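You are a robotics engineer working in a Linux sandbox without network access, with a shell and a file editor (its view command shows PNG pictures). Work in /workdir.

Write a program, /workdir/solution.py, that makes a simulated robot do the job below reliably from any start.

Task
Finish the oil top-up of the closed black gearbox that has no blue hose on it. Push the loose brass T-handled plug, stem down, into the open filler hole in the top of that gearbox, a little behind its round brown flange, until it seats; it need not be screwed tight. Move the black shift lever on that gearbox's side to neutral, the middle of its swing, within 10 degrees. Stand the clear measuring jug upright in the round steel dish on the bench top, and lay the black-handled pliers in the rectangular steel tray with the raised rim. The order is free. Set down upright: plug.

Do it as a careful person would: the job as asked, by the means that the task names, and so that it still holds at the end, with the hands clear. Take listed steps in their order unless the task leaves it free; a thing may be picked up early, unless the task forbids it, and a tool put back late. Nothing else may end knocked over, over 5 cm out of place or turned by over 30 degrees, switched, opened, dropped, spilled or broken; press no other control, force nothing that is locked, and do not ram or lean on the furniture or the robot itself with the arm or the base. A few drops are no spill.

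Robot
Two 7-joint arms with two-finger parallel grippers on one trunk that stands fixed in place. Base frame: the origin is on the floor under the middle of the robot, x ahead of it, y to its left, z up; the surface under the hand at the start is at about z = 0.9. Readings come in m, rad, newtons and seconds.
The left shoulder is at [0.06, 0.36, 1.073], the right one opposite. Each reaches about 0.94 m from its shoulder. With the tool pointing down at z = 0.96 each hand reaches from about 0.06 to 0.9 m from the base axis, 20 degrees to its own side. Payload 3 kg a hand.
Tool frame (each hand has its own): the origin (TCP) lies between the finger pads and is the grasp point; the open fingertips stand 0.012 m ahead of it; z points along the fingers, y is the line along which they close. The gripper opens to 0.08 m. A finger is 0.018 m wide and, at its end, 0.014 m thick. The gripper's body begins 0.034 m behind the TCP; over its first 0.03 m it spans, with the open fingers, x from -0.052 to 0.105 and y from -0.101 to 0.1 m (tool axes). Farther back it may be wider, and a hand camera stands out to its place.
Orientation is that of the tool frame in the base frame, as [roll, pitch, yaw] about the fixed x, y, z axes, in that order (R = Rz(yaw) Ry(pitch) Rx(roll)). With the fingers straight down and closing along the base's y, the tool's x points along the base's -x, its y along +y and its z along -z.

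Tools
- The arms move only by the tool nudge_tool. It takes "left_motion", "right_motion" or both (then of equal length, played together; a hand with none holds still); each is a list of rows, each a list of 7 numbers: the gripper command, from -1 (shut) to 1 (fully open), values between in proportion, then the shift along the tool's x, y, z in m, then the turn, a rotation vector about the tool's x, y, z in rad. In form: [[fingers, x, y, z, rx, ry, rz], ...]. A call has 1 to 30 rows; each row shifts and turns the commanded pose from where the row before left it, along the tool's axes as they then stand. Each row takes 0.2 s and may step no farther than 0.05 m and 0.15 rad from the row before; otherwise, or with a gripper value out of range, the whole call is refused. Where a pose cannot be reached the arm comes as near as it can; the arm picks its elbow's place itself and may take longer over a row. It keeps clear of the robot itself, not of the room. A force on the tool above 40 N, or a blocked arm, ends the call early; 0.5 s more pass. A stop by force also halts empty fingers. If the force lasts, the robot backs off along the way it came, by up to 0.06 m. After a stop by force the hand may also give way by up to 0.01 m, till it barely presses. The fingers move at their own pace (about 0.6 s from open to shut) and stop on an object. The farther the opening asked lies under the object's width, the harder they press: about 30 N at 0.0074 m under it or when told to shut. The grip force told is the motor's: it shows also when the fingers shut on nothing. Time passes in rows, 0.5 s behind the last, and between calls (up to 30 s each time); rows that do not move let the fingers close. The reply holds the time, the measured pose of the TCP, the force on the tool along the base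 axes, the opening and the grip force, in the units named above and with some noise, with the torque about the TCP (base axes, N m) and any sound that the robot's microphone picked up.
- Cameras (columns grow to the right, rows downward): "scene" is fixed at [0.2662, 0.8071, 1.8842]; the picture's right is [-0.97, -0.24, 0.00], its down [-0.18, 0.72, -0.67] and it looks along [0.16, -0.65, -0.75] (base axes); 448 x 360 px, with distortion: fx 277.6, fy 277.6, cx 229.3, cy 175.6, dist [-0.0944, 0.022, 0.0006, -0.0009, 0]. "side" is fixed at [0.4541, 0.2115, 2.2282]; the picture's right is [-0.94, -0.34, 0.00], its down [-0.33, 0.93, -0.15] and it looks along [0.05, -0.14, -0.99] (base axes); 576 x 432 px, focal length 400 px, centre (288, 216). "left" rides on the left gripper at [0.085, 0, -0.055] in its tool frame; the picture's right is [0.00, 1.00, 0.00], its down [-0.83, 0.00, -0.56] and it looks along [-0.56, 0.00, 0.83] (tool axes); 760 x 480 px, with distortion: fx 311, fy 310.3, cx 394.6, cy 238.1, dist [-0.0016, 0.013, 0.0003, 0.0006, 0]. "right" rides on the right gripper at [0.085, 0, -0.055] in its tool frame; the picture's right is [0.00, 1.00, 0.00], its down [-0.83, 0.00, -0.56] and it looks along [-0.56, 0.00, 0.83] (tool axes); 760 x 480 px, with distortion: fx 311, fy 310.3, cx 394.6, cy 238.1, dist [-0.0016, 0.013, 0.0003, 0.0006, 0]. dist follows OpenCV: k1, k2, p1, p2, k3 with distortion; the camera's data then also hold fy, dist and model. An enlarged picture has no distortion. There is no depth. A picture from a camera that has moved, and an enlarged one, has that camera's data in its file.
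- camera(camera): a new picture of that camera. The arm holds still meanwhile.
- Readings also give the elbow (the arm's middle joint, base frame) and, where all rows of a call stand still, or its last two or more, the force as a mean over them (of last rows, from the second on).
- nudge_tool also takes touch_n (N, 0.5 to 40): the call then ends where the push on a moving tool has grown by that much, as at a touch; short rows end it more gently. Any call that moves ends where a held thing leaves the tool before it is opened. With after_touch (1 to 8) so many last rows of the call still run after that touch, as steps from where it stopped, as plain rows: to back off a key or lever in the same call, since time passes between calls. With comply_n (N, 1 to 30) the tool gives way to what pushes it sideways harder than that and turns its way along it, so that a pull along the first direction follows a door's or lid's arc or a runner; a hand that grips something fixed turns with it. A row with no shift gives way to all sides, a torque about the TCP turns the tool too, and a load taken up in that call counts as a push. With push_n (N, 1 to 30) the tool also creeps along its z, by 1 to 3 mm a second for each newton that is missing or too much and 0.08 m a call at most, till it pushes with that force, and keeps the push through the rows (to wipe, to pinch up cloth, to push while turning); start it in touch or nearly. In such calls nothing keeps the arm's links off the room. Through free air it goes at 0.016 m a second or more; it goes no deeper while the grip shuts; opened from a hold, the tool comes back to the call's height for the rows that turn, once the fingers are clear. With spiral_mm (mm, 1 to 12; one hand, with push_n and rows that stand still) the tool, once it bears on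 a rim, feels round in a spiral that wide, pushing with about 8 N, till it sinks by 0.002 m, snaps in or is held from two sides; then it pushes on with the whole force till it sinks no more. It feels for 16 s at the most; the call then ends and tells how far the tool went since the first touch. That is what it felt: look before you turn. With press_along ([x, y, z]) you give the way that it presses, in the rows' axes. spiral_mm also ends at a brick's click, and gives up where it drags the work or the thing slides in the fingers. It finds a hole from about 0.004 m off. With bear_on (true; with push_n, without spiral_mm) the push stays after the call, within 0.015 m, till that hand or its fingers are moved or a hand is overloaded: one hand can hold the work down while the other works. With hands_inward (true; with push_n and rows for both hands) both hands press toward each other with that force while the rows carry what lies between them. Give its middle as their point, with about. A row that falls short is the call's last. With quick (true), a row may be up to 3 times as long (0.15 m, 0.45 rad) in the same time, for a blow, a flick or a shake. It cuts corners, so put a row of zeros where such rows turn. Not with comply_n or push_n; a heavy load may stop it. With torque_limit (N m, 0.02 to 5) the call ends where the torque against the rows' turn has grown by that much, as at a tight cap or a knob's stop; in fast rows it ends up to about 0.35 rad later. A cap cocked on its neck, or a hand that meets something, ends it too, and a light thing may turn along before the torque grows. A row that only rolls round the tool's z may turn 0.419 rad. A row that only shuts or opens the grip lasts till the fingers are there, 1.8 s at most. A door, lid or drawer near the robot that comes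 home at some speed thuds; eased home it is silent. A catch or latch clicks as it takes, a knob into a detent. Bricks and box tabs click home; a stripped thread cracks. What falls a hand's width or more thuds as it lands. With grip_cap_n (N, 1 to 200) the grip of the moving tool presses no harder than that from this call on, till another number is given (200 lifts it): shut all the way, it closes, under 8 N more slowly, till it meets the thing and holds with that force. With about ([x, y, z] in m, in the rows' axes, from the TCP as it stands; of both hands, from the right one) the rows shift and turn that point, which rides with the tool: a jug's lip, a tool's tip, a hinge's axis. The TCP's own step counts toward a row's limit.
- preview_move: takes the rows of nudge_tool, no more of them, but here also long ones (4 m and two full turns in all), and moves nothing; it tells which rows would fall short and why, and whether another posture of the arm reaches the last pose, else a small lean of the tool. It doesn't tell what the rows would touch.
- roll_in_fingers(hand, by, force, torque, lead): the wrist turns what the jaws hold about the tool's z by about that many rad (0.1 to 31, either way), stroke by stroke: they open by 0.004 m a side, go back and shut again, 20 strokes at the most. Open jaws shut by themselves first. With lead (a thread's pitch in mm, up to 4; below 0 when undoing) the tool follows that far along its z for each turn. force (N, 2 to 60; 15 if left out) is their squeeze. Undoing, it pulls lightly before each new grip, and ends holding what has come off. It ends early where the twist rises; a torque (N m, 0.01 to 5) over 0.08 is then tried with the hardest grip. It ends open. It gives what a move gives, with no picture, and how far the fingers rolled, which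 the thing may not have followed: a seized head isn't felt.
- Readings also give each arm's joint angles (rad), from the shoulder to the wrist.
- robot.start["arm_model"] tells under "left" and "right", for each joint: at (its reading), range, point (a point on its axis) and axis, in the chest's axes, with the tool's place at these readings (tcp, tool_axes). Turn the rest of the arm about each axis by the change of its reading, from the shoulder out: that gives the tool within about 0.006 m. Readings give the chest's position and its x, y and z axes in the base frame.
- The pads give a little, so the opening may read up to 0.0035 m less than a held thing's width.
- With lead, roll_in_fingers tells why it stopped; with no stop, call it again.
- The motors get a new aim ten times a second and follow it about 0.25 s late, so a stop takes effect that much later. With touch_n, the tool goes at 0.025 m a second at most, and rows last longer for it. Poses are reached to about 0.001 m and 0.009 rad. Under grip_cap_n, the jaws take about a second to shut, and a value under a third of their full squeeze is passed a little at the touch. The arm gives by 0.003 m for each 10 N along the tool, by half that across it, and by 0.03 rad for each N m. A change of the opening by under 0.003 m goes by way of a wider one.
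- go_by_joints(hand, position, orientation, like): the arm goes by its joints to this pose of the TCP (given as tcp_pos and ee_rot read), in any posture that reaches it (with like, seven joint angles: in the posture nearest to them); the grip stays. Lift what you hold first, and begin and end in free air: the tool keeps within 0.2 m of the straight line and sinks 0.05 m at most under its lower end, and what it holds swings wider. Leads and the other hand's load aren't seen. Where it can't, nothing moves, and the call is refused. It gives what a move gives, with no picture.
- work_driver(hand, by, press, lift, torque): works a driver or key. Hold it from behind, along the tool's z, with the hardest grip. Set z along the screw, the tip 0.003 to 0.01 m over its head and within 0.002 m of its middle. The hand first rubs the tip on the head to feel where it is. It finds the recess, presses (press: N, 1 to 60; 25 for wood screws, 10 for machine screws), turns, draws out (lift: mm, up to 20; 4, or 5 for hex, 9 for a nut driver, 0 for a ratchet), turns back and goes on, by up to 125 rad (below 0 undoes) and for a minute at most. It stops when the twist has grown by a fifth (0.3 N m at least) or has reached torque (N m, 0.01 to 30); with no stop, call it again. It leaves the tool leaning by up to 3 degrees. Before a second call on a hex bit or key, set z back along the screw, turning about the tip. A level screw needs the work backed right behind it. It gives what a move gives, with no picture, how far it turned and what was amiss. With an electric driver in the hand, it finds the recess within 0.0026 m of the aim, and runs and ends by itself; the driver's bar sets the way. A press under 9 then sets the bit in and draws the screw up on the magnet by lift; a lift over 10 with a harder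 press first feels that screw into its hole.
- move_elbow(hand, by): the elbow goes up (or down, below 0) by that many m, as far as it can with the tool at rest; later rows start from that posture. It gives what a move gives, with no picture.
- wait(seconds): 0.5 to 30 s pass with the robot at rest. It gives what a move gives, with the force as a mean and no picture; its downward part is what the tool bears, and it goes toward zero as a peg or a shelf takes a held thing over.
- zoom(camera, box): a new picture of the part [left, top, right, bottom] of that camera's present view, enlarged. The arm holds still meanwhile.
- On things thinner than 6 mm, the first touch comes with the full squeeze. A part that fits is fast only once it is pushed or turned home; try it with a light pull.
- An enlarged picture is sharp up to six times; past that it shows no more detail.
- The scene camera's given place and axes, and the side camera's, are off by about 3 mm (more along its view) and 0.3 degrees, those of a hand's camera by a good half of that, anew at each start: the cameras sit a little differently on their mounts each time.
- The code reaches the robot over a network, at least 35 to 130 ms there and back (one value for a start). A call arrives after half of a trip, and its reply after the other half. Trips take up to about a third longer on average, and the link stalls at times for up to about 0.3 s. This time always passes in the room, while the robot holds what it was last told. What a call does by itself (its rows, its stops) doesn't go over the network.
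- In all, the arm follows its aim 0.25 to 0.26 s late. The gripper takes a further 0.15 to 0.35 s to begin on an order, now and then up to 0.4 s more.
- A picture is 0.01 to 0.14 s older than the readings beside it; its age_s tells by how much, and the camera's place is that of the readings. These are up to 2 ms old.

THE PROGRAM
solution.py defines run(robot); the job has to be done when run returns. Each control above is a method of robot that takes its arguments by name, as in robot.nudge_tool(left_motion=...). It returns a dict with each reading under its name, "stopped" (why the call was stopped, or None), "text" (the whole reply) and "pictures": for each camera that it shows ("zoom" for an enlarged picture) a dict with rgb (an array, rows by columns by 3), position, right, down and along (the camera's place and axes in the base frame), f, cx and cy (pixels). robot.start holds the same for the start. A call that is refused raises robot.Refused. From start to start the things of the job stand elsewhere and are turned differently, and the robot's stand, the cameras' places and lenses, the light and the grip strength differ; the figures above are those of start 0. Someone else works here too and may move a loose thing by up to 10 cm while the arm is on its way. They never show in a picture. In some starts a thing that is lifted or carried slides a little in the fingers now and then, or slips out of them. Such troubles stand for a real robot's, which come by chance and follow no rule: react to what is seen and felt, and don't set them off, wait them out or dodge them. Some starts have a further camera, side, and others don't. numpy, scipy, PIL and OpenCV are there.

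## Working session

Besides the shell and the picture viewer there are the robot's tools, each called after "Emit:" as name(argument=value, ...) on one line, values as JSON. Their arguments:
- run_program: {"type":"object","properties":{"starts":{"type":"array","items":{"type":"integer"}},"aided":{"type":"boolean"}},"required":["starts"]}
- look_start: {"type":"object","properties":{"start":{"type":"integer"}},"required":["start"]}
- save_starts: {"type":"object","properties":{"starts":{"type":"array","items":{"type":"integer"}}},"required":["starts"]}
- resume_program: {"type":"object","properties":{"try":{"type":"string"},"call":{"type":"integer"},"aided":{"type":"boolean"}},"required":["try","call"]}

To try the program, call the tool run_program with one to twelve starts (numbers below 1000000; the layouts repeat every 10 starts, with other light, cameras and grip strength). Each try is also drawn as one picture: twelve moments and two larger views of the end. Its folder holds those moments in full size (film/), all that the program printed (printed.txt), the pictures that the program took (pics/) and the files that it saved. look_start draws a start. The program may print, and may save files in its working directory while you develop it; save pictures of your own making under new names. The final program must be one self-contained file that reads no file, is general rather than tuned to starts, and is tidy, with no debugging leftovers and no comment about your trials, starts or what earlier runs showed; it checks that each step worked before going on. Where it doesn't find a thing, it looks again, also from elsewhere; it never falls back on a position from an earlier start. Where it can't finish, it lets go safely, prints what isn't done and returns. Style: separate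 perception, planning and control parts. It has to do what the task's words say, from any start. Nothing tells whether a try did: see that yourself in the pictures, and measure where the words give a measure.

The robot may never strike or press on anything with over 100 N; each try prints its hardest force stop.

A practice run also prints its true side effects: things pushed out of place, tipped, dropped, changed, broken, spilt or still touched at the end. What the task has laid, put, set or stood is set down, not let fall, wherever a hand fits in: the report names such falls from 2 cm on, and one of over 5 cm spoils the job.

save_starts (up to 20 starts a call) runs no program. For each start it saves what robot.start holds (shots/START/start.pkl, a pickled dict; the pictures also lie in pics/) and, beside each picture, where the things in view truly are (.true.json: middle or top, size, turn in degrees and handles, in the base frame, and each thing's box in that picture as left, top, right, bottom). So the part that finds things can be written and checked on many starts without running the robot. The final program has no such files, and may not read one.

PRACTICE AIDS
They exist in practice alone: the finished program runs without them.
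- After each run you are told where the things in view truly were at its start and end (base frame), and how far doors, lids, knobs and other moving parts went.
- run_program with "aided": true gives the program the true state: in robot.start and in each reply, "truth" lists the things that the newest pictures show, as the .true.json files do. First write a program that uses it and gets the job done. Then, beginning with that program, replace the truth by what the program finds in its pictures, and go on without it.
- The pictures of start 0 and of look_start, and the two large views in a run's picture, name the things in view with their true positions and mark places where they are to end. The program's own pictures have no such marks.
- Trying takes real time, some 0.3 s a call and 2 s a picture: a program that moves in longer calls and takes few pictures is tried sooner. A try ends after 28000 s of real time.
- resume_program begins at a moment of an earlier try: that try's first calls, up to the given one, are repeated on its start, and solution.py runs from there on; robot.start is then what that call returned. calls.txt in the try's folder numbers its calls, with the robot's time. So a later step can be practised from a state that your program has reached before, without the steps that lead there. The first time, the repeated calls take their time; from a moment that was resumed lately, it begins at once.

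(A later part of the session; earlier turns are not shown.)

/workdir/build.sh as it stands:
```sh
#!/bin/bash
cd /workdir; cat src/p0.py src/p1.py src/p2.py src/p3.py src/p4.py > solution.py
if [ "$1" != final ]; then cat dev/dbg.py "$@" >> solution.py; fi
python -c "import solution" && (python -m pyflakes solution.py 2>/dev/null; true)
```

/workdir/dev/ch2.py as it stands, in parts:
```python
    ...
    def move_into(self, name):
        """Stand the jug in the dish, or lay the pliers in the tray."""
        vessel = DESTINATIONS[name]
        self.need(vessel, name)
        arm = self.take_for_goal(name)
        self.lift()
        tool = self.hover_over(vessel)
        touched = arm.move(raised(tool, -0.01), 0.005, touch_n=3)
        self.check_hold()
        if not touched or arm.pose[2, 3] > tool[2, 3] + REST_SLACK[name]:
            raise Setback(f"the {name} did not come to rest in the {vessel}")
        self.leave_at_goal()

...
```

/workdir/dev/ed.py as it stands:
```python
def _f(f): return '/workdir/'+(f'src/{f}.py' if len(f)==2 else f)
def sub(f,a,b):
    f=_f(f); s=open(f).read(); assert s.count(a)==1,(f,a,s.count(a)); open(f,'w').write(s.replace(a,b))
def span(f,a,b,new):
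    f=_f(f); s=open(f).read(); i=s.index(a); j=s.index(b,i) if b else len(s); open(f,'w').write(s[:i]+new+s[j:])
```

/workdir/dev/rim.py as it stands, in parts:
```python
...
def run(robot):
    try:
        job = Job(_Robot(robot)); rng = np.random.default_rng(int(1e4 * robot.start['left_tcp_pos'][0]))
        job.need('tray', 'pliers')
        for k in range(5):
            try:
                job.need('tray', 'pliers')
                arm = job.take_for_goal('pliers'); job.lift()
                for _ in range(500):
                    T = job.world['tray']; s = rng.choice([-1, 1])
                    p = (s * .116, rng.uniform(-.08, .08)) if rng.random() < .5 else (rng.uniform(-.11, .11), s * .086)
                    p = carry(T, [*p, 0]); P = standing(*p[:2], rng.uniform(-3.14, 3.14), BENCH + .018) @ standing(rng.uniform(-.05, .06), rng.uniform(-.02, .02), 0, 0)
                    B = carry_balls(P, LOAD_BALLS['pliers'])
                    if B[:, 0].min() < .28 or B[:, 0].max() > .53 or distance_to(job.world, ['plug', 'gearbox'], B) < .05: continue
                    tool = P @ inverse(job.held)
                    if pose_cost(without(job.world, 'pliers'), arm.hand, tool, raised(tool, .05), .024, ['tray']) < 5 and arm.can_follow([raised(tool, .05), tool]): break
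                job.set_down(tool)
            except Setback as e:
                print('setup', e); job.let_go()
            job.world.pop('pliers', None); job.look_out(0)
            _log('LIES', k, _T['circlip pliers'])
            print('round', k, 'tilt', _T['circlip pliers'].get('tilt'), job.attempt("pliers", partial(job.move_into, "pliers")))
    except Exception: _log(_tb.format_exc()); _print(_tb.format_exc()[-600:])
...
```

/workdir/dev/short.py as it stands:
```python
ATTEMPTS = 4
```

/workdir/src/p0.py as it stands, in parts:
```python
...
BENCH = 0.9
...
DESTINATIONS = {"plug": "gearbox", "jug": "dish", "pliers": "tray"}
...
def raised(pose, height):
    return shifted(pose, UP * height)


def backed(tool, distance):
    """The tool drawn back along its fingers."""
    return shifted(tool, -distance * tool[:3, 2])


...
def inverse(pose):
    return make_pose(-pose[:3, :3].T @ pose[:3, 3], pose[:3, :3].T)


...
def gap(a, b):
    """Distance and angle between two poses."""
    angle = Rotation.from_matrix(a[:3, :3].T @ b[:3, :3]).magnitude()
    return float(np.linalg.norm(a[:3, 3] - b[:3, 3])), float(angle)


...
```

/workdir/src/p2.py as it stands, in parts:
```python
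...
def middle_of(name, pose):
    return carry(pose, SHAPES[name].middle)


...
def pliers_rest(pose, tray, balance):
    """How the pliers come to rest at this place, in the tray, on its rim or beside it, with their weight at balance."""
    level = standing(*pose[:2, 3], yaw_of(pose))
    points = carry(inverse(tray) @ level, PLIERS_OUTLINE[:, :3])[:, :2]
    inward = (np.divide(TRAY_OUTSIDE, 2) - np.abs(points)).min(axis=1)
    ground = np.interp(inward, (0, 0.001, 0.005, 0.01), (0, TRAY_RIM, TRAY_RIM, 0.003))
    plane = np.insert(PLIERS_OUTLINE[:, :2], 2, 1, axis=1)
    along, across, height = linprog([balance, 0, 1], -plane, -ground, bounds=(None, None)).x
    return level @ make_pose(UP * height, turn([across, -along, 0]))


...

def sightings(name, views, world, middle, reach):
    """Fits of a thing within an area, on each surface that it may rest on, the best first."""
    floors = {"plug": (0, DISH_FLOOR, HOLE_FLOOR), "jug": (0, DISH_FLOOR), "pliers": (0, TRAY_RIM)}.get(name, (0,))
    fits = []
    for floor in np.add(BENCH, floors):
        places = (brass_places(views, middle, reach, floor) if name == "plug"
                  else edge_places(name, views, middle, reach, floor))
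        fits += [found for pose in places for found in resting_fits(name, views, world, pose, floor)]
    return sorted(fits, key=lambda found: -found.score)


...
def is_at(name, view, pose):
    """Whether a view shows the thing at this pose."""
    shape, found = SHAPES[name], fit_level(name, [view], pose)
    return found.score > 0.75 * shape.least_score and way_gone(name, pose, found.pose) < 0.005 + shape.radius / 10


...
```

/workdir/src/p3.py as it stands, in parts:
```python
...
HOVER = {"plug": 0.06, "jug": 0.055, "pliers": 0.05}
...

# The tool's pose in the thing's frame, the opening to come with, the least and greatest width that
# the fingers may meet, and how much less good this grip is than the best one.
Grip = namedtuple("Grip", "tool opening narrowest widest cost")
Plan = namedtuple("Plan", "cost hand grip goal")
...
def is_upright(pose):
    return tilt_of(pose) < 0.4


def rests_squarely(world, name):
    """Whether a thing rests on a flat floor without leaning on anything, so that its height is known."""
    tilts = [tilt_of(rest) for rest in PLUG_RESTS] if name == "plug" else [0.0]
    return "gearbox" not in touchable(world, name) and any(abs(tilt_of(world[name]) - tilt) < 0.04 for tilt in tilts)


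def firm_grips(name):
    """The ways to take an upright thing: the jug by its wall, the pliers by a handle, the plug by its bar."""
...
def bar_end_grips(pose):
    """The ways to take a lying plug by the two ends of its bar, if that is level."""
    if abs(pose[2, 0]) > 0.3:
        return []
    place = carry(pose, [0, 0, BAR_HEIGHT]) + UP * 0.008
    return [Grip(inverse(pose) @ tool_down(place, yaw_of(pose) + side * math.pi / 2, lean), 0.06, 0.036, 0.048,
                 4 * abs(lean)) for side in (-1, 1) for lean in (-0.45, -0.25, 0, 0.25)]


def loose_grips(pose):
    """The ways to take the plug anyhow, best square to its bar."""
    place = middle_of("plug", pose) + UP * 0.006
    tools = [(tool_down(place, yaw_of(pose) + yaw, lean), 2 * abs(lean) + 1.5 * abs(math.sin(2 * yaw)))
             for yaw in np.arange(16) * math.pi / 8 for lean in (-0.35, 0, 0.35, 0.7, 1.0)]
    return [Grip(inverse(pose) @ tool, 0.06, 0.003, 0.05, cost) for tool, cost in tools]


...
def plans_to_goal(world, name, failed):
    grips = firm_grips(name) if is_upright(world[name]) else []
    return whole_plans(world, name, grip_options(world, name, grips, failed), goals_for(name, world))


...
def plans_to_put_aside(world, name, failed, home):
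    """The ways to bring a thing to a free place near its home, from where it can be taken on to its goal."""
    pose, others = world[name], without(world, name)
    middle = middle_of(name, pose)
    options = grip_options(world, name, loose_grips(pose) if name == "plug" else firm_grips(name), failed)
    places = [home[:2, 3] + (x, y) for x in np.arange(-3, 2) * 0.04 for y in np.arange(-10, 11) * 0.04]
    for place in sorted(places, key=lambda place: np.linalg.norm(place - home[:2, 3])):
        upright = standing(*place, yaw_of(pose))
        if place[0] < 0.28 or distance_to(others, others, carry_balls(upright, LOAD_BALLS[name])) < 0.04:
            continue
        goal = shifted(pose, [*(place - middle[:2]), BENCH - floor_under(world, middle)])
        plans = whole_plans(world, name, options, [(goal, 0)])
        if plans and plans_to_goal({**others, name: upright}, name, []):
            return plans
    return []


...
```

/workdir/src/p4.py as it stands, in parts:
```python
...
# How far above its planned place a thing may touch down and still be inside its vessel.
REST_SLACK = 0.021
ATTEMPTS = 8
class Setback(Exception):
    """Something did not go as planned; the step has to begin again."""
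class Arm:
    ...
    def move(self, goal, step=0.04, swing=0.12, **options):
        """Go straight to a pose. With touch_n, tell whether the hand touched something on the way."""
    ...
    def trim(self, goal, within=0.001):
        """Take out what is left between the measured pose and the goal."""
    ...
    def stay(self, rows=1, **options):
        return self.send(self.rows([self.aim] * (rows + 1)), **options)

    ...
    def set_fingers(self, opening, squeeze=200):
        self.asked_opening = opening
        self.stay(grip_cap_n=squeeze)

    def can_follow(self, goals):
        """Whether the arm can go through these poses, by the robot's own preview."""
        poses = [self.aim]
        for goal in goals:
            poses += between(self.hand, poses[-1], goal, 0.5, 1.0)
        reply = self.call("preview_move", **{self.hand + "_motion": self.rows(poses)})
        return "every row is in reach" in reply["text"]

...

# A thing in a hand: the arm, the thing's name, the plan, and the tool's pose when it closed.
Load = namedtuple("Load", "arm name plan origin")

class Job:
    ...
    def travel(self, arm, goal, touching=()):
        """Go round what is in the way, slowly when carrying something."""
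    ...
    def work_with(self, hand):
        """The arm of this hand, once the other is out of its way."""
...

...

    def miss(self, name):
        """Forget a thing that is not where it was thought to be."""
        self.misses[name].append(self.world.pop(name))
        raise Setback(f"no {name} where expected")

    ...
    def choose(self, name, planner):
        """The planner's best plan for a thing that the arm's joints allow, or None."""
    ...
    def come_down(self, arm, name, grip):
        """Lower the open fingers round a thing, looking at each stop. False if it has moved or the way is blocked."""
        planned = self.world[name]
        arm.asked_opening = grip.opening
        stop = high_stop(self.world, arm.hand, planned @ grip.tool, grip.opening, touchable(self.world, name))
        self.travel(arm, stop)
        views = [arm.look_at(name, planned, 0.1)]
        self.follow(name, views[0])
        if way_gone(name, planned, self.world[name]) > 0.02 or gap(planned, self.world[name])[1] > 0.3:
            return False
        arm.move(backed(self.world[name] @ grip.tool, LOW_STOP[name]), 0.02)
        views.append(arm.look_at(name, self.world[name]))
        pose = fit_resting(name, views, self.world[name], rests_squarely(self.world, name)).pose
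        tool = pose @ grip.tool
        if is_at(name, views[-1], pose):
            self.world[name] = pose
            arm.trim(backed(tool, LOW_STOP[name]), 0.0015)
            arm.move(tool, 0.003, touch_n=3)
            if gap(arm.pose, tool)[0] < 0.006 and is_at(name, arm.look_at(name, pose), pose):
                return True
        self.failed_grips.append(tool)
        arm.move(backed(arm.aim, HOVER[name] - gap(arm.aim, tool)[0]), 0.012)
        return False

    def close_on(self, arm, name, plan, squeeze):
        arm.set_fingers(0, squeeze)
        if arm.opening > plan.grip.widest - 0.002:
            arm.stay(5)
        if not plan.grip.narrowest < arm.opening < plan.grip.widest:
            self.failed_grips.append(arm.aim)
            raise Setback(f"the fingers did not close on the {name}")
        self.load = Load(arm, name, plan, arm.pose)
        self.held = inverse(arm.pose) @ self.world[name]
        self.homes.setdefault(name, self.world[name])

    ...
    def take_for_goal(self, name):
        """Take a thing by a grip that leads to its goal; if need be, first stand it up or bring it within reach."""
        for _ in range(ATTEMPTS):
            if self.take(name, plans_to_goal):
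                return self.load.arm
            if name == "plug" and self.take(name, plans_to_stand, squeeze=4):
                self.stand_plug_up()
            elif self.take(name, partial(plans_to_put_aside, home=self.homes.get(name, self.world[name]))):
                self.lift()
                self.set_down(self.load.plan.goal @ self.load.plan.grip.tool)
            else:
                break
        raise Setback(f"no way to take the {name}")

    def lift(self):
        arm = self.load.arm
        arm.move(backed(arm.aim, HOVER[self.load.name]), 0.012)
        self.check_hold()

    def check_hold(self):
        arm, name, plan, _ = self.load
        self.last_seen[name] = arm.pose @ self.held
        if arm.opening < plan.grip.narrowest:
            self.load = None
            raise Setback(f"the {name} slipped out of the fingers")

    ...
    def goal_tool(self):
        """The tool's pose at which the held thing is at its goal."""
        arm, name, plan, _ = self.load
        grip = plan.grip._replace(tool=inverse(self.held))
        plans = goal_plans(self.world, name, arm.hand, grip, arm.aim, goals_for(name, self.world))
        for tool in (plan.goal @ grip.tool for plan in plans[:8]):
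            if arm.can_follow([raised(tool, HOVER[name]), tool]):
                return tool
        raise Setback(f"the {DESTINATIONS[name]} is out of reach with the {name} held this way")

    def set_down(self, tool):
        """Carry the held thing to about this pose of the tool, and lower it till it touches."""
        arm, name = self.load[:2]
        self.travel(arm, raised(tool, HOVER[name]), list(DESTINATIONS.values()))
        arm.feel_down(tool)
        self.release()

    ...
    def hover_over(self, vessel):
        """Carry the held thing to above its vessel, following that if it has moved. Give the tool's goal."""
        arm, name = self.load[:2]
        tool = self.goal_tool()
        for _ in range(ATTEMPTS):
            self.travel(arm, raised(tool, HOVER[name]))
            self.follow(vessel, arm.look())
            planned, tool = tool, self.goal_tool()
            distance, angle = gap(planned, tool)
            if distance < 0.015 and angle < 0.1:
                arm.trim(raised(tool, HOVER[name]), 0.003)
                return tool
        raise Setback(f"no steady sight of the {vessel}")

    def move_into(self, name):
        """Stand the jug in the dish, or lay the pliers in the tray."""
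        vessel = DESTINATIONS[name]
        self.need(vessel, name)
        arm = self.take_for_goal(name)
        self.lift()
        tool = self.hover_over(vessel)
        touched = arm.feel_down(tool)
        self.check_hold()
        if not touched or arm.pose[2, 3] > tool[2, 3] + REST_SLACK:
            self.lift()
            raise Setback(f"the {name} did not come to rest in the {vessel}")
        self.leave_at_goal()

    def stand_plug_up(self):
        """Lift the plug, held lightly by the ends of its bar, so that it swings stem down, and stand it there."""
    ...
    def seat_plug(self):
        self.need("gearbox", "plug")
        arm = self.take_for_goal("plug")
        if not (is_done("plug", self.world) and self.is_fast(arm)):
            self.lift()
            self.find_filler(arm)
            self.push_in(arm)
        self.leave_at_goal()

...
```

```bash
cd /workdir/dev; cat > e40.py <<'EOF'
from ed import *
# perception
sub('p2','''    along, across, height = linprog([balance, 0, 1], -plane, -ground, bounds=(None, None)).x''',
 '''    along, across, height = linprog([balance, 0, 1], -plane, -ground, bounds=[(-0.3, 0.3), (-0.5, 0.5), (0, 1)]).x''')
sub('p2','''    return sorted(fits, key=lambda found: -found.score)
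''','''    fits.sort(key=lambda found: -found.score)
    return [found for rank, found in enumerate(fits) if not any(is_like(found.pose, best.pose) for best in fits[:rank])]
''')
sub('p2','''def sightings(name, views, world, middle, reach):
    """Fits of a thing within an area, on each surface that it may rest on, the best first."""''',
'''def is_like(pose, other):
    distance, angle = gap(pose, other)
    return distance < 0.005 and angle < 0.1


def sightings(name, views, world, middle, reach):
    """Different fits of a thing within an area, on each surface that it may rest on, the best first."""''')
# planning
sub('p3','''# The tool's pose in the thing's frame, the opening to come with, the least and greatest width that
# the fingers may meet, and how much less good this grip is than the best one.
Grip = namedtuple("Grip", "tool opening narrowest widest cost")''',
'''# The tool's pose in the thing's frame, the opening to come with, the least and greatest width that
# the fingers may meet, how much less good this grip is than the best one, and the cap on its force.
Grip = namedtuple("Grip", "tool opening narrowest widest cost squeeze", defaults=[200])''')
sub('p3','''def rests_squarely(world, name):''','''def is_propped(name, pose):
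    """Whether these are the pliers, lying on something raised."""
    return name == "pliers" and middle_of(name, pose)[2] > BENCH + 0.013


def grip_pose(name, pose, grip):
    """The tool's pose for a grip. The fingers reach farther round propped pliers, as far as the bench allows."""
    tool = pose @ grip.tool
    return backed(tool, -np.clip(tool[2, 3] - BENCH - 0.014, 0, 0.005)) if is_propped(name, pose) else tool


def rests_squarely(world, name):''')
sub('p3','''    """The ways to take a lying plug by the two ends of its bar, if that is level."""''','''    """The ways to take a lying plug lightly by the two ends of its bar, if that is level."""''')
sub('p3','''                 4 * abs(lean)) for side in (-1, 1) for lean in (-0.45, -0.25, 0, 0.25)]''','''                 4 * abs(lean), squeeze=4) for side in (-1, 1) for lean in (-0.45, -0.25, 0, 0.25)]''')
sub('p3','''    grips = firm_grips(name) if is_upright(world[name]) else []''','''    grips = firm_grips(name) if name == "pliers" or is_upright(world[name]) else []''')
sub('p3','''    """The ways to bring a thing to a free place near its home, from where it can be taken on to its goal."""''','''    """The ways to bring the plug to a free place near its home, from where it can be taken on to its goal."""''')
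sub('p3','''loose_grips(pose) if name == "plug" else firm_grips(name), failed)''','''loose_grips(pose), failed)''')
# control
sub('p4','''REST_SLACK = 0.021''','''REST_SLACK = {"jug": 0.021, "pliers": 0.06}''')
sub('p4','''tool[2, 3] + REST_SLACK:''','''tool[2, 3] + REST_SLACK[name]:''')
sub('p4','''# A thing in a hand: the arm, the thing's name, the plan, and the tool's pose when it closed.
Load = namedtuple("Load", "arm name plan origin")''','''# A thing in a hand: the arm, the thing's name, the plan, the tool's pose when it closed, and how high to carry it.
Load = namedtuple("Load", "arm name plan origin hover")''')
sub('p4','''    def miss(self, name):
        """Forget a thing that is not where it was thought to be."""
        self.misses[name].append(self.world.pop(name))
        raise Setback(f"no {name} where expected")''','''    def miss(self, name, why="not where expected"):
        """Forget a thing's place, and trust that place less from now on."""
        self.misses[name].append(self.world.pop(name))
        raise Setback(f"{why}: the {name}")''')
sub('p4','''        tool = pose @ grip.tool
        if is_at(name, views[-1], pose):''','''        tool = grip_pose(name, pose, grip)
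        if is_at(name, views[-1], pose):''')
span('p4','    def close_on(self','    def check_hold(self','''    def close_on(self, arm, name, plan):
        """Shut the fingers on a thing. Propped pliers may roll in them and hang low, so they are carried higher."""
        arm.set_fingers(0, plan.grip.squeeze)
        if arm.opening > plan.grip.widest - 0.002:
            arm.stay(5)
        if not plan.grip.narrowest < arm.opening < plan.grip.widest:
            self.failed_grips.append(arm.aim)
            raise Setback(f"the fingers did not close on the {name}")
        self.load = Load(arm, name, plan, arm.pose, HOVER[name] + 0.035 * is_propped(name, self.world[name]))
        self.held = inverse(arm.pose) @ self.world[name]
        self.homes.setdefault(name, self.world[name])

    def take(self, name, *planners):
        """Close a hand on a thing by the first planner that finds a way, anew whenever the approach fails.

        Give that planner.
        """
        for _ in range(ATTEMPTS):
            for planner in planners:
                plan = self.choose(name, planner)
                if plan is not None:
                    break
            else:
                self.miss(name, "no way to take")
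            arm = self.work_with(plan.hand)
            if self.come_down(arm, name, plan.grip):
                self.close_on(arm, name, plan)
                return planner
        raise Setback(f"the fingers do not get round the {name}")

    def take_plug(self):
        """Take the plug by a grip that leads to the hole; if need be, first stand it up or bring it within reach."""
        for _ in range(ATTEMPTS):
            aside = partial(plans_to_put_aside, home=self.homes.get("plug", self.world["plug"]))
            planner = self.take("plug", plans_to_goal, plans_to_stand, aside)
            if planner is plans_to_goal:
                return
            if planner is plans_to_stand:
                self.stand_plug_up()
            else:
                self.lift()
                self.set_down(self.load.plan.goal @ self.load.plan.grip.tool)
        raise Setback("the plug does not come to stand within reach")

    def lift(self):
        arm = self.load.arm
        arm.move(backed(arm.aim, self.load.hover), 0.012)
        self.check_hold()

''')
sub('p4','''        arm, name, plan, _ = self.load
        self.last_seen''','''        arm, name, plan = self.load[:3]
        self.last_seen''')
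sub('p4','''        arm, name, plan, _ = self.load
        grip = plan''','''        arm, name, plan = self.load[:3]
        grip = plan''')
sub('p4','''            if arm.can_follow([raised(tool, HOVER[name]), tool]):''','''            if arm.can_follow([raised(tool, self.load.hover), tool]):''')
sub('p4','''        arm, name = self.load[:2]
        self.travel(arm, raised(tool, HOVER[name]), list(DESTINATIONS.values()))''','''        arm = self.load.arm
        self.travel(arm, raised(tool, self.load.hover), list(DESTINATIONS.values()))''')
sub('p4','''        arm, name, plan, _ = self.load
        tool, self''','''        arm, name, plan = self.load[:3]
        tool, self''')
sub('p4','''        arm, name = self.load[:2]
        tool = self.goal_tool()
        for _ in range(ATTEMPTS):
            self.travel(arm, raised(tool, HOVER[name]))''','''        arm, hover = self.load.arm, self.load.hover
        tool = self.goal_tool()
        for _ in range(ATTEMPTS):
            self.travel(arm, raised(tool, hover))''')
sub('p4','''                arm.trim(raised(tool, HOVER[name]), 0.003)''','''                arm.trim(raised(tool, hover), 0.003)''')
sub('p4','''        arm = self.take_for_goal(name)
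        self.lift()
        tool = self.hover_over(vessel)''','''        self.take(name, plans_to_goal)
        arm = self.load.arm
        self.lift()
        tool = self.hover_over(vessel)''')
sub('p4','''        arm = self.take_for_goal("plug")
''','''        self.take_plug()
        arm = self.load.arm
''')
sub('dev/rim.py',"arm = job.take_for_goal('pliers'); job.lift()","job.take('pliers', plans_to_goal); arm = job.load.arm; job.lift()")
EOF
python e40.py && cd .. && ./build.sh dev/rim.py dev/short.py && awk 'length>120 {print FILENAME": "FNR}' src/*.py; grep -n "take_for_goal" -r dev/*.py src; cd dev; python t27.py 033_start0 033_start3 033_start8
```

```text
dev/ch2.py:210:    def take_for_goal(self, name):
dev/ch2.py:314:        arm = self.take_for_goal(name)
dev/ch2.py:343:        arm = self.take_for_goal("plug")
dev/e40.py:129:sub('p4','''        arm = self.take_for_goal(name)
dev/e40.py:135:sub('p4','''        arm = self.take_for_goal("plug")
dev/e40.py:139:sub('dev/rim.py',"arm = job.take_for_goal('pliers'); job.lift()","job.take('pliers', plans_to_goal); arm = job.load.arm; job.lift()")
dev/e5.py:26:    def take_for_goal''','''        raise Setback(f"the fingers do not get round the {name}")
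dev/e5.py:28:    def take_for_goal''')
dev/final_024.py:1153:    def take_for_goal(self, name):
dev/final_024.py:1280:        arm = self.take_for_goal(name)
dev/final_024.py:1341:        arm = self.take_for_goal("plug")
dev/final_030.py:1160:    def take_for_goal(self, name):
dev/final_030.py:1287:        arm = self.take_for_goal(name)
dev/final_030.py:1348:        arm = self.take_for_goal("plug")
033_start0 47 true tilt 8 z 0.918 | all ['0.46*t10', '0.45 t0', '0.45 t0', '0.43*t10'] near ['0.48 t29', '0.46*t10'] 8.2s
      52(d0.55) 0.67*t8 z0.920 e[ 1. -0.] | 55(d0.55) 0.67*t8 z0.920 e[ 1. -0.] | 60(d0.45) 0.62*t8 z0.920 e[1. 1.]
033_start3 40 true tilt 10 z 0.919 | all ['0.50*t20', '0.48*t10', '0.45 t0', '0.43 t0'] near ['0.50*t20', '0.48*t10'] 6.9s
      41(d0.55) 0.56*t0 z0.907 e[-1. -2.] | 43(d0.55) 0.65*t0 z0.907 e[2. 2.] | 47(d0.55) 0.65*t0 z0.907 e[2. 2.] | 52(d0.21) 0.61*t8 z0.920 e[-1.  0.]
033_start3 108 true tilt 27 z 0.906 | all ['0.60 t24', '0.44 t0', '0.43 t0', '0.41 t0'] near ['0.60 t25', '0.44 t18'] 7.2s
      109(d0.56) 0.65 t26 z0.917 e[-5. -1.] | 113(d0.56) 0.85 t25 z0.917 e[-5. -0.] | 115(d0.56) 0.85 t25 z0.917 e[-5. -0.] | 120(d0.22) 0.78 t25 z0.917 e[-4. -0.]
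033_start3 222 true tilt 12 z 0.925 | all ['0.62*t11', '0.45 t0', '0.43 t0', '0.42 t0'] near ['0.61*t11', '0.44*t13'] 8.0s
      223(d0.53) 0.66*t11 z0.924 e[-3. -1.] | 228(d0.53) 0.70*t11 z0.924 e[-3.  0.] | 229(d0.53) 0.70*t11 z0.924 e[-3.  0.] | 234(d0.20) 0.70*t11 z0.925 e[-1. -1.]
033_start3 302 true tilt 0 z 0.923 | all ['0.68*t0', '0.45 t0', '0.43 t0', '0.42 t0'] near ['0.68*t0', '0.34 t17'] 7.9s
      303(d0.50) 0.66*t19 z0.926 e[-3.  0.] | 305(d0.50) 0.78*t0 z0.925 e[-3.  0.] | 309(d0.50) 0.78*t18 z0.926 e[-3.  1.] | 314(d0.19) 0.66*t0 z0.925 e[2. 2.]
033_start3 357 true tilt 11 z 0.922 | all ['0.44 t0', '0.43 t0', '0.41 t0', '0.40 t0'] near ['0.46*t11', '0.39 t10'] 7.3s
      358(d0.55) 0.47*t10 z0.923 e[-3. -1.] | 365(d0.55) 0.77*t10 z0.923 e[-2. -1.]
033_start8 43 true tilt 12 z 0.922 | all ['0.46*t0', '0.44 t0', '0.42 t7', '0.42 t18'] near ['0.46*t0', '0.42 t19'] 9.1s
      46(d0.57) 0.66*t12 z0.926 e[ 5. -1.] | 50(d0.57) 0.65*t12 z0.926 e[ 5. -1.]
033_start8 158 true tilt 0 z 0.909 | all ['0.85*t0', '0.47 t18', '0.46 t12', '0.45 t0'] near ['0.85*t0', '0.48 t20'] 8.5s
      159(d0.51) 0.85*t0 z0.910 e[ 4. -1.] | 161(d0.51) 0.85*t0 z0.910 e[ 5. -0.] | 162(d0.51) 0.85*t0 z0.910 e[ 5. -0.] | 163(d0.51) 0.84*t0 z0.910 e[ 5. -0.] | 167(d0.18) 1.00*t0 z0.910 e[ 1. -2.] | 169(d0.12) 1.03*t0 z0.910 e[ 3. -2.]
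033_start8 211 true tilt 8 z 0.917 | all ['0.62*t8', '0.44 t0', '0.42 t19', '0.41 t0'] near ['0.62*t8', '0.42 t18'] 7.9s
      214(d0.55) 0.79*t8 z0.919 e[4. 1.] | 218(d0.55) 0.79*t8 z0.919 e[4. 1.] | 219(d0.55) 0.78*t8 z0.919 e[4. 1.] | 223(d0.18) 0.71*t8 z0.920 e[1. 3.]
033_start8 268 true tilt 15 z 0.918 | all ['0.66*t16', '0.51*t14', '0.44 t13', '0.43 t19'] near ['0.66*t16', '0.44 t16'] 9.0s
      269(d0.56) 0.66*t16 z0.925 e[ 4. -1.] | 271(d0.56) 0.77*t16 z0.925 e[ 4. -1.] | 272(d0.56) 0.77*t16 z0.925 e[ 4. -1.] | 274(d0.56) 0.77*t16 z0.925 e[ 4. -1.] | 275(d0.56) 0.77*t16 z0.925 e[ 5. -1.] | 279(d0.20) 0.76*t14 z0.923 e[-2. -3.] | 281(d0.14) 0.83*t14 z0.923 e[-3. -3.]
033_start8 322 true tilt 0 z 0.923 | all ['0.48*t9', '0.44 t0', '0.42 t20', '0.40 t11'] near ['0.57*t0', '0.42 t18'] 8.0s
      325(d0.55) 0.72*t0 z0.907 e[9. 8.] | 327(d0.55) 0.71*t0 z0.907 e[9. 8.] | 332(d0.17) 0.65*t9 z0.923 e[2. 3.] | 334(d0.12) 0.71*t0 z0.925 e[3. 3.]
```

Emit:
run_program(starts=[0,3,5], aided=true)

```text
start 0: the program ran to its end; ended at 488 s after 317 calls; force stops 0; side effects: none; picture: runs/034_start0/film.png
truly, at the start (base frame, m): oil filler plug middle [0.44, 0.15, 0.918], turned -90.0 degrees; bolted gearbox middle [0.686, 0.03, 1.065], turned 90.0 degrees; bolted shift lever middle [0.615, -0.068, 1.171], turned to 31.9 degrees (shut -32.0, open 32.0); measuring jug middle [0.402, -0.18, 0.972], turned -129.0 degrees; parts dish top [0.611, -0.368, 0.914], turned -177.0 degrees; circlip pliers middle [0.572, 0.369, 0.905], turned -90.0 degrees; drying tray top [0.4, 0.416, 0.901], turned 94.0 degrees; inner mounting bolt middle [0.7, -0.157, 1.148], turned to 0.0 degrees (shut 0.0, open 14283.0); bolted output coupling middle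 [0.52, 0.01, 1.112], turned to 0.0 degrees (shut 0.0, open 360.0); bolt shank middle [0.7, -0.12, 1.148], slid to 0.0 (shut 0.0, open 0.063); bolt shank middle [0.7, 0.206, 1.149], slid to 0.0 (shut 0.0, open 0.042); outer mounting bolt middle [0.7, 0.233, 1.149], turned to 0.0 degrees (shut 0.0, open 9474.0)
truly, at the end (base frame, m): oil filler plug middle [0.44, 0.15, 0.918], turned -90.0 degrees; bolted gearbox middle [0.686, 0.03, 1.065], turned 90.0 degrees; bolted shift lever middle [0.615, -0.068, 1.171], turned to 31.9 degrees (shut -32.0, open 32.0); measuring jug middle [0.402, -0.18, 0.972], turned -129.0 degrees; parts dish top [0.611, -0.368, 0.914], turned -177.0 degrees; circlip pliers middle [0.419, 0.416, 0.909], turned -80.0 degrees; drying tray top [0.405, 0.414, 0.901], turned 94.0 degrees; pliers handle middle [0.387, 0.429, 0.91], turned to -0.0 degrees (shut 0.0, open 14.0); drying tray middle [0.405, 0.414, 0.909], turned 94.0 degrees; neutral switch middle [0.639, 0.303, 0.91], turned -135.0 degrees; pump drive gear middle [0.661, 0.354, 0.907], turned -96.0 degrees; pump ring gear middle [0.666, 0.354, 0.907], turned -95.0 degrees; breather middle [0.642, 0.283, 0.907], turned 37.0 degrees; washer middle [0.64, 0.262, 0.901], turned -90.0 degrees; cap nut middle [0.643, 0.248, 0.904], turned -90.0 degrees; nut middle [0.656, 0.259, 0.903], turned -80.0 degrees
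truly, parts that move: bolted shift lever turns from -32 (shut) to 32 (open) degrees: 31.9 at the start, 31.9 to 31.9 on the way, 31.9 at the end; inner mounting bolt turns from 0 (shut) to 14283 (open) degrees: 0 at the start, 0 to 0 on the way, 0 at the end; bolted output coupling turns from 0 (shut) to 360 (open) degrees: 0 at the start, 0 to 0 on the way, 0 at the end; bolt shank slides from 0 (shut) to 63 (open) mm: 0 at the start, 0 to 0 on the way, 0 at the end; bolt shank slides from 0 (shut) to 42 (open) mm: 0 at the start, 0 to 0 on the way, 0 at the end; outer mounting bolt turns from 0 (shut) to 9474 (open) degrees: 0 at the start, 0 to 0 on the way, 0 at the end; pliers handle turns from 0 (shut) to 14 (open) degrees: -0 at the start, -0 to 1 on the way, -0 at the end; hosed input shaft turns from 0 (shut) to 360 (open) degrees: -0 at the start, -0 to -0 on the way, -0 at the end
round 0 tilt 8 True
round 1 tilt 5 True
round 2 tilt 14 True
round 3 tilt 7 True
round 4 tilt 13 True

start 3: the program ran to its end; ended at 1082 s after 465 calls; force stops 0; side effects: none; picture: runs/034_start3/film.png
truly, at the start (base frame, m): oil filler plug middle [0.44, 0.0, 0.918], turned -90.0 degrees; bolted gearbox middle [0.686, -0.12, 1.065], turned 90.0 degrees; bolted shift lever middle [0.615, -0.217, 1.171], turned to 31.9 degrees (shut -32.0, open 32.0); measuring jug middle [0.372, -0.318, 0.972], turned 71.0 degrees; parts dish top [0.623, -0.459, 0.914], turned -153.0 degrees; circlip pliers middle [0.571, 0.219, 0.905], turned -90.0 degrees; drying tray top [0.42, 0.194, 0.901], turned -83.0 degrees; bolted output coupling middle [0.52, -0.14, 1.112], turned to 0.0 degrees (shut 0.0, open 360.0); bolt shank middle [0.7, -0.27, 1.148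], slid to 0.0 (shut 0.0, open 0.063); inner mounting bolt middle [0.7, -0.307, 1.148], turned to 0.0 degrees (shut 0.0, open 14283.0)
truly, at the end (base frame, m): oil filler plug middle [0.44, 0.0, 0.918], turned -90.0 degrees; bolted gearbox middle [0.686, -0.12, 1.065], turned 90.0 degrees; bolted shift lever middle [0.615, -0.217, 1.171], turned to 31.9 degrees (shut -32.0, open 32.0); measuring jug middle [0.372, -0.318, 0.972], turned 71.0 degrees; parts dish top [0.623, -0.459, 0.914], turned -153.0 degrees; circlip pliers middle [0.333, 0.276, 0.924], turned -115.0 degrees; drying tray top [0.42, 0.195, 0.901], turned -83.0 degrees; inner mounting bolt middle [0.7, -0.307, 1.148], turned to 0.0 degrees (shut 0.0, open 14283.0); bolt shank middle [0.7, -0.27, 1.148], slid to 0.0 (shut 0.0, open 0.063); bolted output coupling middle [0.52, -0.14, 1.112], turned to 0.0 degrees (shut 0.0, open 360.0)
truly, parts that move: bolted shift lever turns from -32 (shut) to 32 (open) degrees: 31.9 at the start, 31.9 to 31.9 on the way, 31.9 at the end; bolted output coupling turns from 0 (shut) to 360 (open) degrees: 0 at the start, 0 to 0 on the way, 0 at the end; bolt shank slides from 0 (shut) to 63 (open) mm: 0 at the start, 0 to 0 on the way, 0 at the end; inner mounting bolt turns from 0 (shut) to 14283 (open) degrees: 0 at the start, 0 to 0 on the way, 0 at the end; outer mounting bolt turns from 0 (shut) to 9474 (open) degrees: 0 at the start, 0 to 0 on the way, 0 at the end; bolt shank slides from 0 (shut) to 42 (open) mm: 0 at the start, 0 to 0 on the way, 0 at the end; pliers handle turns from 0 (shut) to 14 (open) degrees: -0 at the start, -0 to 1.2 on the way, 0.2 at the end
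setup the fingers did not close on the pliers
round 0 tilt 0 True
round 1 tilt 10 True
round 2 tilt 26 True
pliers: no way to take: the pliers
pliers: no way to take: the pliers
pliers: no way to take: the pliers
pliers: no way to take: the pliers
round 3 tilt 18 False
setup no way to take: the pliers
pliers: no way to take: the pliers
pliers: no way to take: the pliers
pliers: no way to take: the pliers
pliers: no way to take: the pliers
round 4 tilt 18 False

start 5: the program ran to its end; ended at 920 s after 540 calls; force stops 0; side effects: none; picture: runs/034_start5/film.png
truly, at the start (base frame, m): oil filler plug middle [0.44, 0.2, 0.918], turned -90.0 degrees; bolted gearbox middle [0.686, 0.08, 1.065], turned 90.0 degrees; bolted shift lever middle [0.615, -0.017, 1.171], turned to 31.9 degrees (shut -32.0, open 32.0); measuring jug middle [0.44, -0.122, 0.972], turned 98.0 degrees; parts dish top [0.665, -0.194, 0.914], turned -163.0 degrees; circlip pliers middle [0.571, 0.419, 0.905], turned -90.0 degrees; drying tray top [0.41, 0.505, 0.901], turned 96.0 degrees; bolted output coupling middle [0.52, 0.06, 1.112], turned to 0.0 degrees (shut 0.0, open 360.0)
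truly, at the end (base frame, m): oil filler plug middle [0.44, 0.2, 0.918], turned -90.0 degrees; bolted gearbox middle [0.686, 0.08, 1.065], turned 90.0 degrees; bolted shift lever middle [0.615, -0.017, 1.171], turned to 31.9 degrees (shut -32.0, open 32.0); measuring jug middle [0.44, -0.122, 0.972], turned 98.0 degrees; parts dish top [0.665, -0.194, 0.914], turned -163.0 degrees; circlip pliers middle [0.334, 0.551, 0.924], turned -97.0 degrees; drying tray top [0.42, 0.503, 0.901], turned 95.0 degrees; pliers handle middle [0.308, 0.572, 0.913], turned to -0.0 degrees (shut 0.0, open 14.0); drying tray middle [0.42, 0.503, 0.909], turned 95.0 degrees; inspection cover middle [0.4, 0.96, 0.904], turned -90.0 degrees; pump drive gear middle [0.661, 0.404, 0.907], turned -96.0 degrees; neutral switch middle [0.639, 0.354, 0.91], turned -135.0 degrees; pump ring gear middle [0.666, 0.404, 0.907], turned -95.0 degrees
truly, parts that move: bolted shift lever turns from -32 (shut) to 32 (open) degrees: 31.9 at the start, 31.9 to 31.9 on the way, 31.9 at the end; bolted output coupling turns from 0 (shut) to 360 (open) degrees: 0 at the start, 0 to 0 on the way, 0 at the end; outer mounting bolt turns from 0 (shut) to 9474 (open) degrees: 0 at the start, 0 to 0 on the way, 0 at the end; bolt shank slides from 0 (shut) to 42 (open) mm: 0 at the start, 0 to 0 on the way, 0 at the end; inner mounting bolt turns from 0 (shut) to 14283 (open) degrees: 0 at the start, 0 to 0 on the way, 0 at the end; bolt shank slides from 0 (shut) to 63 (open) mm: 0 at the start, 0 to 0 on the way, 0 at the end; pliers handle turns from 0 (shut) to 14 (open) degrees: -0 at the start, -0 to 2 on the way, -0 at the end
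round 0 tilt 13 True
setup the pliers slipped out of the fingers
round 1 tilt 0 True
pliers: stopped in row 8 (left hand): the held thing left the tool; the commanded pose is now the measured one
pliers: stopped in row 8 (left hand): the held thing left the tool; the commanded pose is now the measured one
round 2 tilt 14 True
pliers: stopped in row 8 (left hand): the held thing left the tool; the commanded pose is now the measured one
round 3 tilt 14 True
pliers: the fingers do not get round the pliers
pliers: the fingers do not get round the pliers
pliers: the fingers do not get round the pliers
pliers: the fingers do not get round the pliers
round 4 tilt 20 False
```

```bash
cd /workdir; grep -n "LIES\|PRINT" runs/034_start3/log.txt runs/034_start5/log.txt | cut -c1-230; awk '/LIES 3/{f=1} f' runs/034_start3/log.txt | grep -v "  fit \|   mv" | head -50 | cut -c1-200
```

```text
runs/034_start3/log.txt:125:[ 29  48.9] PRINT setup the fingers did not close on the pliers
runs/034_start3/log.txt:132:[ 37  62.3] LIES 0 {'name': 'circlip pliers', 'centre': [0.571, 0.219, 0.905], 'size': [0.18, 0.054, 0.014], 'yaw': -90.0, 'tilt': 0, 'foot_top_z': [0.898, 0.912]}
runs/034_start3/log.txt:220:[ 67 102.9] PRINT round 0 tilt 0 True
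runs/034_start3/log.txt:266:[ 92 139.2] LIES 1 {'name': 'circlip pliers', 'centre': [0.408, 0.336, 0.918], 'size': [0.18, 0.054, 0.014], 'yaw': -47.0, 'tilt': 10, 'foot_top_z': [0.897, 0.94]}
runs/034_start3/log.txt:406:[131 211.8] PRINT round 1 tilt 10 True
runs/034_start3/log.txt:452:[156 249.2] LIES 2 {'name': 'circlip pliers', 'centre': [0.384, 0.345, 0.906], 'size': [0.18, 0.054, 0.014], 'yaw': 17.0, 'tilt': 26, 'foot_top_z': [0.877, 0.936]}
runs/034_start3/log.txt:570:[194 307.6] PRINT round 2 tilt 26 True
runs/034_start3/log.txt:615:[218 344.2] LIES 3 {'name': 'circlip pliers', 'centre': [0.333, 0.276, 0.924], 'size': [0.18, 0.054, 0.014], 'yaw': -115.0, 'tilt': 18, 'foot_top_z': [0.899, 0.949]}
runs/034_start3/log.txt:651:[224 344.2] PRINT pliers: no way to take: the pliers
runs/034_start3/log.txt:687:[230 344.2] PRINT pliers: no way to take: the pliers
runs/034_start3/log.txt:848:[263 473.6] PRINT pliers: no way to take: the pliers
runs/034_start3/log.txt:994:[295 571.2] PRINT pliers: no way to take: the pliers
runs/034_start3/log.txt:995:[295 571.2] PRINT round 3 tilt 18 False
runs/034_start3/log.txt:1149:[328 673.4] PRINT setup no way to take: the pliers
runs/034_start3/log.txt:1151:[331 681.9] LIES 4 {'name': 'circlip pliers', 'centre': [0.333, 0.276, 0.924], 'size': [0.18, 0.054, 0.014], 'yaw': -115.0, 'tilt': 18, 'foot_top_z': [0.899, 0.949]}
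runs/034_start3/log.txt:1288:[361 771.1] PRINT pliers: no way to take: the pliers
runs/034_start3/log.txt:1458:[396 868.9] PRINT pliers: no way to take: the pliers
runs/034_start3/log.txt:1620:[430 970.4] PRINT pliers: no way to take: the pliers
runs/034_start3/log.txt:1790:[465 1082.4] PRINT pliers: no way to take: the pliers
runs/034_start3/log.txt:1791:[465 1082.4] PRINT round 4 tilt 18 False
runs/034_start5/log.txt:153:[ 49  75.8] LIES 0 {'name': 'circlip pliers', 'centre': [0.446, 0.353, 0.915], 'size': [0.18, 0.054, 0.014], 'yaw': -127.0, 'tilt': 13, 'foot_top_z': [0.889, 0.941]}
runs/034_start5/log.txt:242:[ 79 123.6] PRINT round 0 tilt 13 True
runs/034_start5/log.txt:270:[ 90 139.4] PRINT setup the pliers slipped out of the fingers
runs/034_start5/log.txt:276:[ 97 150.4] LIES 1 {'name': 'circlip pliers', 'centre': [0.396, 0.513, 0.909], 'size': [0.18, 0.054, 0.014], 'yaw': -69.0, 'tilt': 0, 'foot_top_z': [0.902, 0.916]}
runs/034_start5/log.txt:356:[125 195.6] PRINT round 1 tilt 0 True
runs/034_start5/log.txt:402:[150 233.5] LIES 2 {'name': 'circlip pliers', 'centre': [0.468, 0.43, 0.923], 'size': [0.18, 0.054, 0.014], 'yaw': -118.0, 'tilt': 14, 'foot_top_z': [0.903, 0.943]}
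runs/034_start5/log.txt:466:[169 269.6] PRINT pliers: stopped in row 8 (left hand): the held thing left the tool; the commanded pose is now the measured one
runs/034_start5/log.txt:534:[192 317.5] PRINT pliers: stopped in row 8 (left hand): the held thing left the tool; the commanded pose is now the measured one
runs/034_start5/log.txt:626:[225 378.3] PRINT round 2 tilt 14 True
runs/034_start5/log.txt:672:[250 419.5] LIES 3 {'name': 'circlip pliers', 'centre': [0.395, 0.38, 0.924], 'size': [0.18, 0.054, 0.014], 'yaw': -175.0, 'tilt': 14, 'foot_top_z': [0.903, 0.944]}
runs/034_start5/log.txt:796:[287 480.9] PRINT pliers: stopped in row 8 (left hand): the held thing left the tool; the commanded pose is now the measured one
runs/034_start5/log.txt:904:[322 543.0] PRINT round 3 tilt 14 True
runs/034_start5/log.txt:951:[348 579.8] LIES 4 {'name': 'circlip pliers', 'centre': [0.332, 0.551, 0.924], 'size': [0.18, 0.054, 0.014], 'yaw': -98.0, 'tilt': 20, 'foot_top_z': [0.899, 0.949]}
runs/034_start5/log.txt:1088:[393 662.7] PRINT pliers: the fingers do not get round the pliers
runs/034_start5/log.txt:1221:[441 747.6] PRINT pliers: the fingers do not get round the pliers
runs/034_start5/log.txt:1353:[488 830.2] PRINT pliers: the fingers do not get round the pliers
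runs/034_start5/log.txt:1495:[538 916.1] PRINT pliers: the fingers do not get round the pliers
runs/034_start5/log.txt:1498:[540 919.8] PRINT round 4 tilt 20 False
[218 344.2] LIES 3 {'name': 'circlip pliers', 'centre': [0.333, 0.276, 0.924], 'size': [0.18, 0.054, 0.014], 'yaw': -115.0, 'tilt': 18, 'foot_top_z': [0.899, 0.949]}
[220 344.2] sight 2 [0.65, 0.48, 0.45, 0.44, 0.41] pliers (0.3224,0.2842,0.9151) y58 t17 err[-2.2 -5.7 14.1] -0 4.4s
[220 344.2] sight 2 [0.61, 0.41, 0.35, 0.34, 0.32] pliers (0.3227,0.2877,0.9150) y59 t22 err[-1.9 -2.2 14. ] 0 3.1s
[221 344.2] sight 1 [0.73, 0.25, 0.06] pliers (0.3224,0.2876,0.9150) y59 t22 err[-2.2 -2.3 14. ] 1 1.9s
[222 344.2] sight 1 [0.73, 0.28, 0.09] pliers (0.3223,0.2875,0.9150) y59 t22 err[-2.3 -2.4 14. ] 1 1.9s
[223 344.2] sight 1 [0.74, 0.25] pliers (0.3223,0.2875,0.9150) y59 t22 err[-2.2 -2.4 14. ] 1 1.7s
[224 344.2] sight 1 [0.39, 0.39, 0.09] pliers (0.2859,0.2988,0.9000) y81 t0 err[-38.6   8.9  -1. ] 23 0.7s
[224 344.2] plans_to_goal pliers 4 [('r', 9.25, 75), ('r', 9.45, 41), ('r', 10.1, 221), ('r', 10.46, 255)] 0.0s
[224 344.2] PRINT pliers: no way to take: the pliers
[226 344.2] sight 2 [0.65, 0.49, 0.44, 0.43, 0.41] pliers (0.3223,0.2843,0.9151) y58 t17 err[-2.3 -5.6 14.1] -0 4.7s
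[226 344.2] sight 2 [0.61, 0.41, 0.34, 0.34, 0.33] pliers (0.3227,0.2877,0.9150) y59 t22 err[-1.9 -2.2 14. ] 0 3.0s
[227 344.2] sight 1 [0.73, 0.26, 0.06] pliers (0.3223,0.2876,0.9150) y59 t22 err[-2.2 -2.3 14. ] 1 1.8s
[228 344.2] sight 1 [0.72, 0.27, 0.26] pliers (0.3225,0.2875,0.9150) y59 t22 err[-2.1 -2.4 14. ] 1 1.9s
[229 344.2] sight 1 [0.74, 0.26] pliers (0.3223,0.2875,0.9150) y59 t22 err[-2.2 -2.3 14. ] 1 1.9s
[230 344.2] sight 1 [0.4, 0.09] pliers (0.2858,0.2985,0.9000) y81 t0 err[-38.7   8.6  -1. ] 23 0.7s
[230 344.2] plans_to_goal pliers 4 [('r', 9.25, 75), ('r', 9.45, 41), ('r', 10.1, 221), ('r', 10.46, 255)] 0.0s
[230 344.2] PRINT pliers: no way to take: the pliers
[232 344.2] sight 2 [0.65, 0.49, 0.44, 0.43, 0.41] pliers (0.3223,0.2842,0.9151) y58 t17 err[-2.3 -5.7 14.1] -0 4.9s
[232 344.2] sight 2 [0.61, 0.49, 0.4, 0.34, 0.33] pliers (0.3227,0.2877,0.9150) y59 t22 err[-1.8 -2.2 14. ] 0 3.2s
[233 344.2] sight 1 [0.74, 0.25, 0.06] pliers (0.3223,0.2875,0.9150) y59 t22 err[-2.2 -2.3 14. ] 1 1.9s
[234 344.2] sight 1 [0.72, 0.26, 0.05] pliers (0.3222,0.2875,0.9150) y60 t22 err[-2.3 -2.4 14. ] 1 1.9s
[235 344.2] sight 1 [0.74, 0.25] pliers (0.3223,0.2875,0.9150) y59 t22 err[-2.2 -2.3 14. ] 1 1.9s
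[236 344.2] sight 1 [0.72, 0.26] pliers (0.3224,0.2875,0.9150) y59 t22 err[-2.2 -2.3 14. ] 1 1.9s
[240 405.6] sight 4 [0.63, 0.54, 0.4, 0.4, 0.34] pliers (0.3221,0.2844,0.9151) y59 t17 err[-2.4 -5.5 14.1] -0 7.4s
[240 405.6] sight 4 [0.57, 0.4, 0.34, 0.33, 0.32] pliers (0.3227,0.2868,0.9150) y59 t22 err[-1.8 -3.  14. ] -0 5.7s
[241 405.6] sight 1 [0.17, 0.17, 0.11, 0.0, 0.0] pliers (0.3317,0.2905,0.9180) y-148 t0 err[ 7.2  0.6 17. ] 153 1.9s
[242 405.6] sight 1 [0.17, 0.14, 0.13, 0.0, 0.0] pliers (0.3317,0.2904,0.9180) y-148 t0 err[ 7.2  0.5 17. ] 153 1.9s
[243 405.6] sight 1 [0.17, 0.13, 0.11, 0.0, 0.0] pliers (0.3318,0.2904,0.9180) y-148 t0 err[ 7.2  0.5 17. ] 153 1.9s
[244 405.6] sight 1 [0.17, 0.13, 0.11, 0.09, 0.08] pliers (0.3186,0.2846,0.9206) y-173 t11 err[-6.  -5.3 19.6] 128 1.3s
[248 431.0] sight 4 [0.47, 0.46, 0.37, 0.36, 0.3] pliers (0.3221,0.2849,0.9180) y60 t0 err[-2.5 -5.  17. ] 1 5.3s
[248 431.0] sight 4 [0.47, 0.4, 0.37, 0.36, 0.36] pliers (0.3248,0.2847,0.9150) y58 t22 err[ 0.3 -5.2 14. ] -0 4.7s
[249 431.0] sight 1 [0.7, 0.51, 0.19] pliers (0.3224,0.2869,0.9150) y59 t22 err[-2.2 -3.  14. ] -0 1.6s
[250 431.0] sight 1 [0.7, 0.18] pliers (0.3225,0.2867,0.9150) y59 t22 err[-2.1 -3.1 14. ] 0 1.6s
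[251 431.0] sight 1 [0.42, 0.32, 0.06] pliers (0.2530,-0.4670,0.9000) y-104 t0 err[ -71.6 -756.8   -1. ] -163 0.4s
[252 431.0] sight 1 [0.4, 0.39, 0.38, 0.3, 0.23] pliers (0.2797,0.2862,0.9000) y80 t0 err[-44.8  -3.7  -1. ] 21 1.0s
[253 431.0] sight 1 [0.68, 0.38, 0.27, 0.26, 0.19] pliers (0.3228,0.2872,0.9150) y59 t22 err[-1.8 -2.6 14. ] -0 1.6s
[254 431.0] sight 1 [0.4, 0.35, 0.34, 0.33, 0.09] pliers (0.2678,0.2944,0.9000) y74 t0 err[-56.7   4.5  -1. ] 15 0.9s
[258 455.5] sight 4 [0.55, 0.42, 0.32, 0.31, 0.3] pliers (0.3227,0.2874,0.9150) y59 t22 err[-1.9 -2.5 14. ] -0 5.2s
[258 455.5] sight 4 [0.55, 0.41, 0.35, 0.34, 0.33] pliers (0.3227,0.2873,0.9150) y59 t22 err[-1.9 -2.5 14. ] -0 4.5s
[259 455.5] sight 1 [0.75, 0.55, 0.01, 0.0] pliers (0.3229,0.2880,0.9150) y59 t22 err[-1.6 -1.9 14. ] 0 1.7s
[260 455.5] sight 1 [0.43, 0.39, 0.01] pliers (0.3951,-0.6138,0.9000) y-99 t0 err[  70.5 -903.6   -1. ] -157 0.4s
[261 455.5] sight 1 [0.75, 0.53, 0.01, 0.0] pliers (0.3229,0.2881,0.9150) y59 t22 err[-1.7 -1.7 14. ] 0 1.7s
[262 455.5] sight 1 [0.34, 0.28, 0.16, 0.14, 0.0] pliers (0.2579,0.2867,0.9000) y-100 t0 err[-66.7  -3.1  -1. ] -158 1.1s
[262 455.5] plans_to_goal pliers 4 [('r', 9.26, 74), ('r', 9.45, 41), ('r', 10.1, 221), ('r', 10.46, 254)] 0.0s
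[263 473.6] PRINT pliers: no way to take: the pliers
[266 481.8] sight 2 [0.68, 0.51, 0.44, 0.44, 0.4] pliers (0.3220,0.2848,0.9151) y59 t17 err[-2.6 -5.1 14.1] -0 4.7s
[266 481.8] sight 2 [0.65, 0.4, 0.38, 0.38, 0.35] pliers (0.3226,0.2881,0.9150) y59 t22 err[-1.9 -1.8 14. ] 0 3.1s
[267 481.8] sight 1 [0.74, 0.1, 0.08] pliers (0.3223,0.2877,0.9150) y59 t22 err[-2.3 -2.2 14. ] 1 1.7s
[268 481.8] sight 1 [0.73, 0.29, 0.1] pliers (0.3221,0.2876,0.9150) y60 t22 err[-2.4 -2.3 14. ] 1 1.7s
[269 481.8] sight 1 [0.73, 0.26, 0.09] pliers (0.3223,0.2877,0.9150) y59 t22 err[-2.2 -2.2 14. ] 1 1.8s
```

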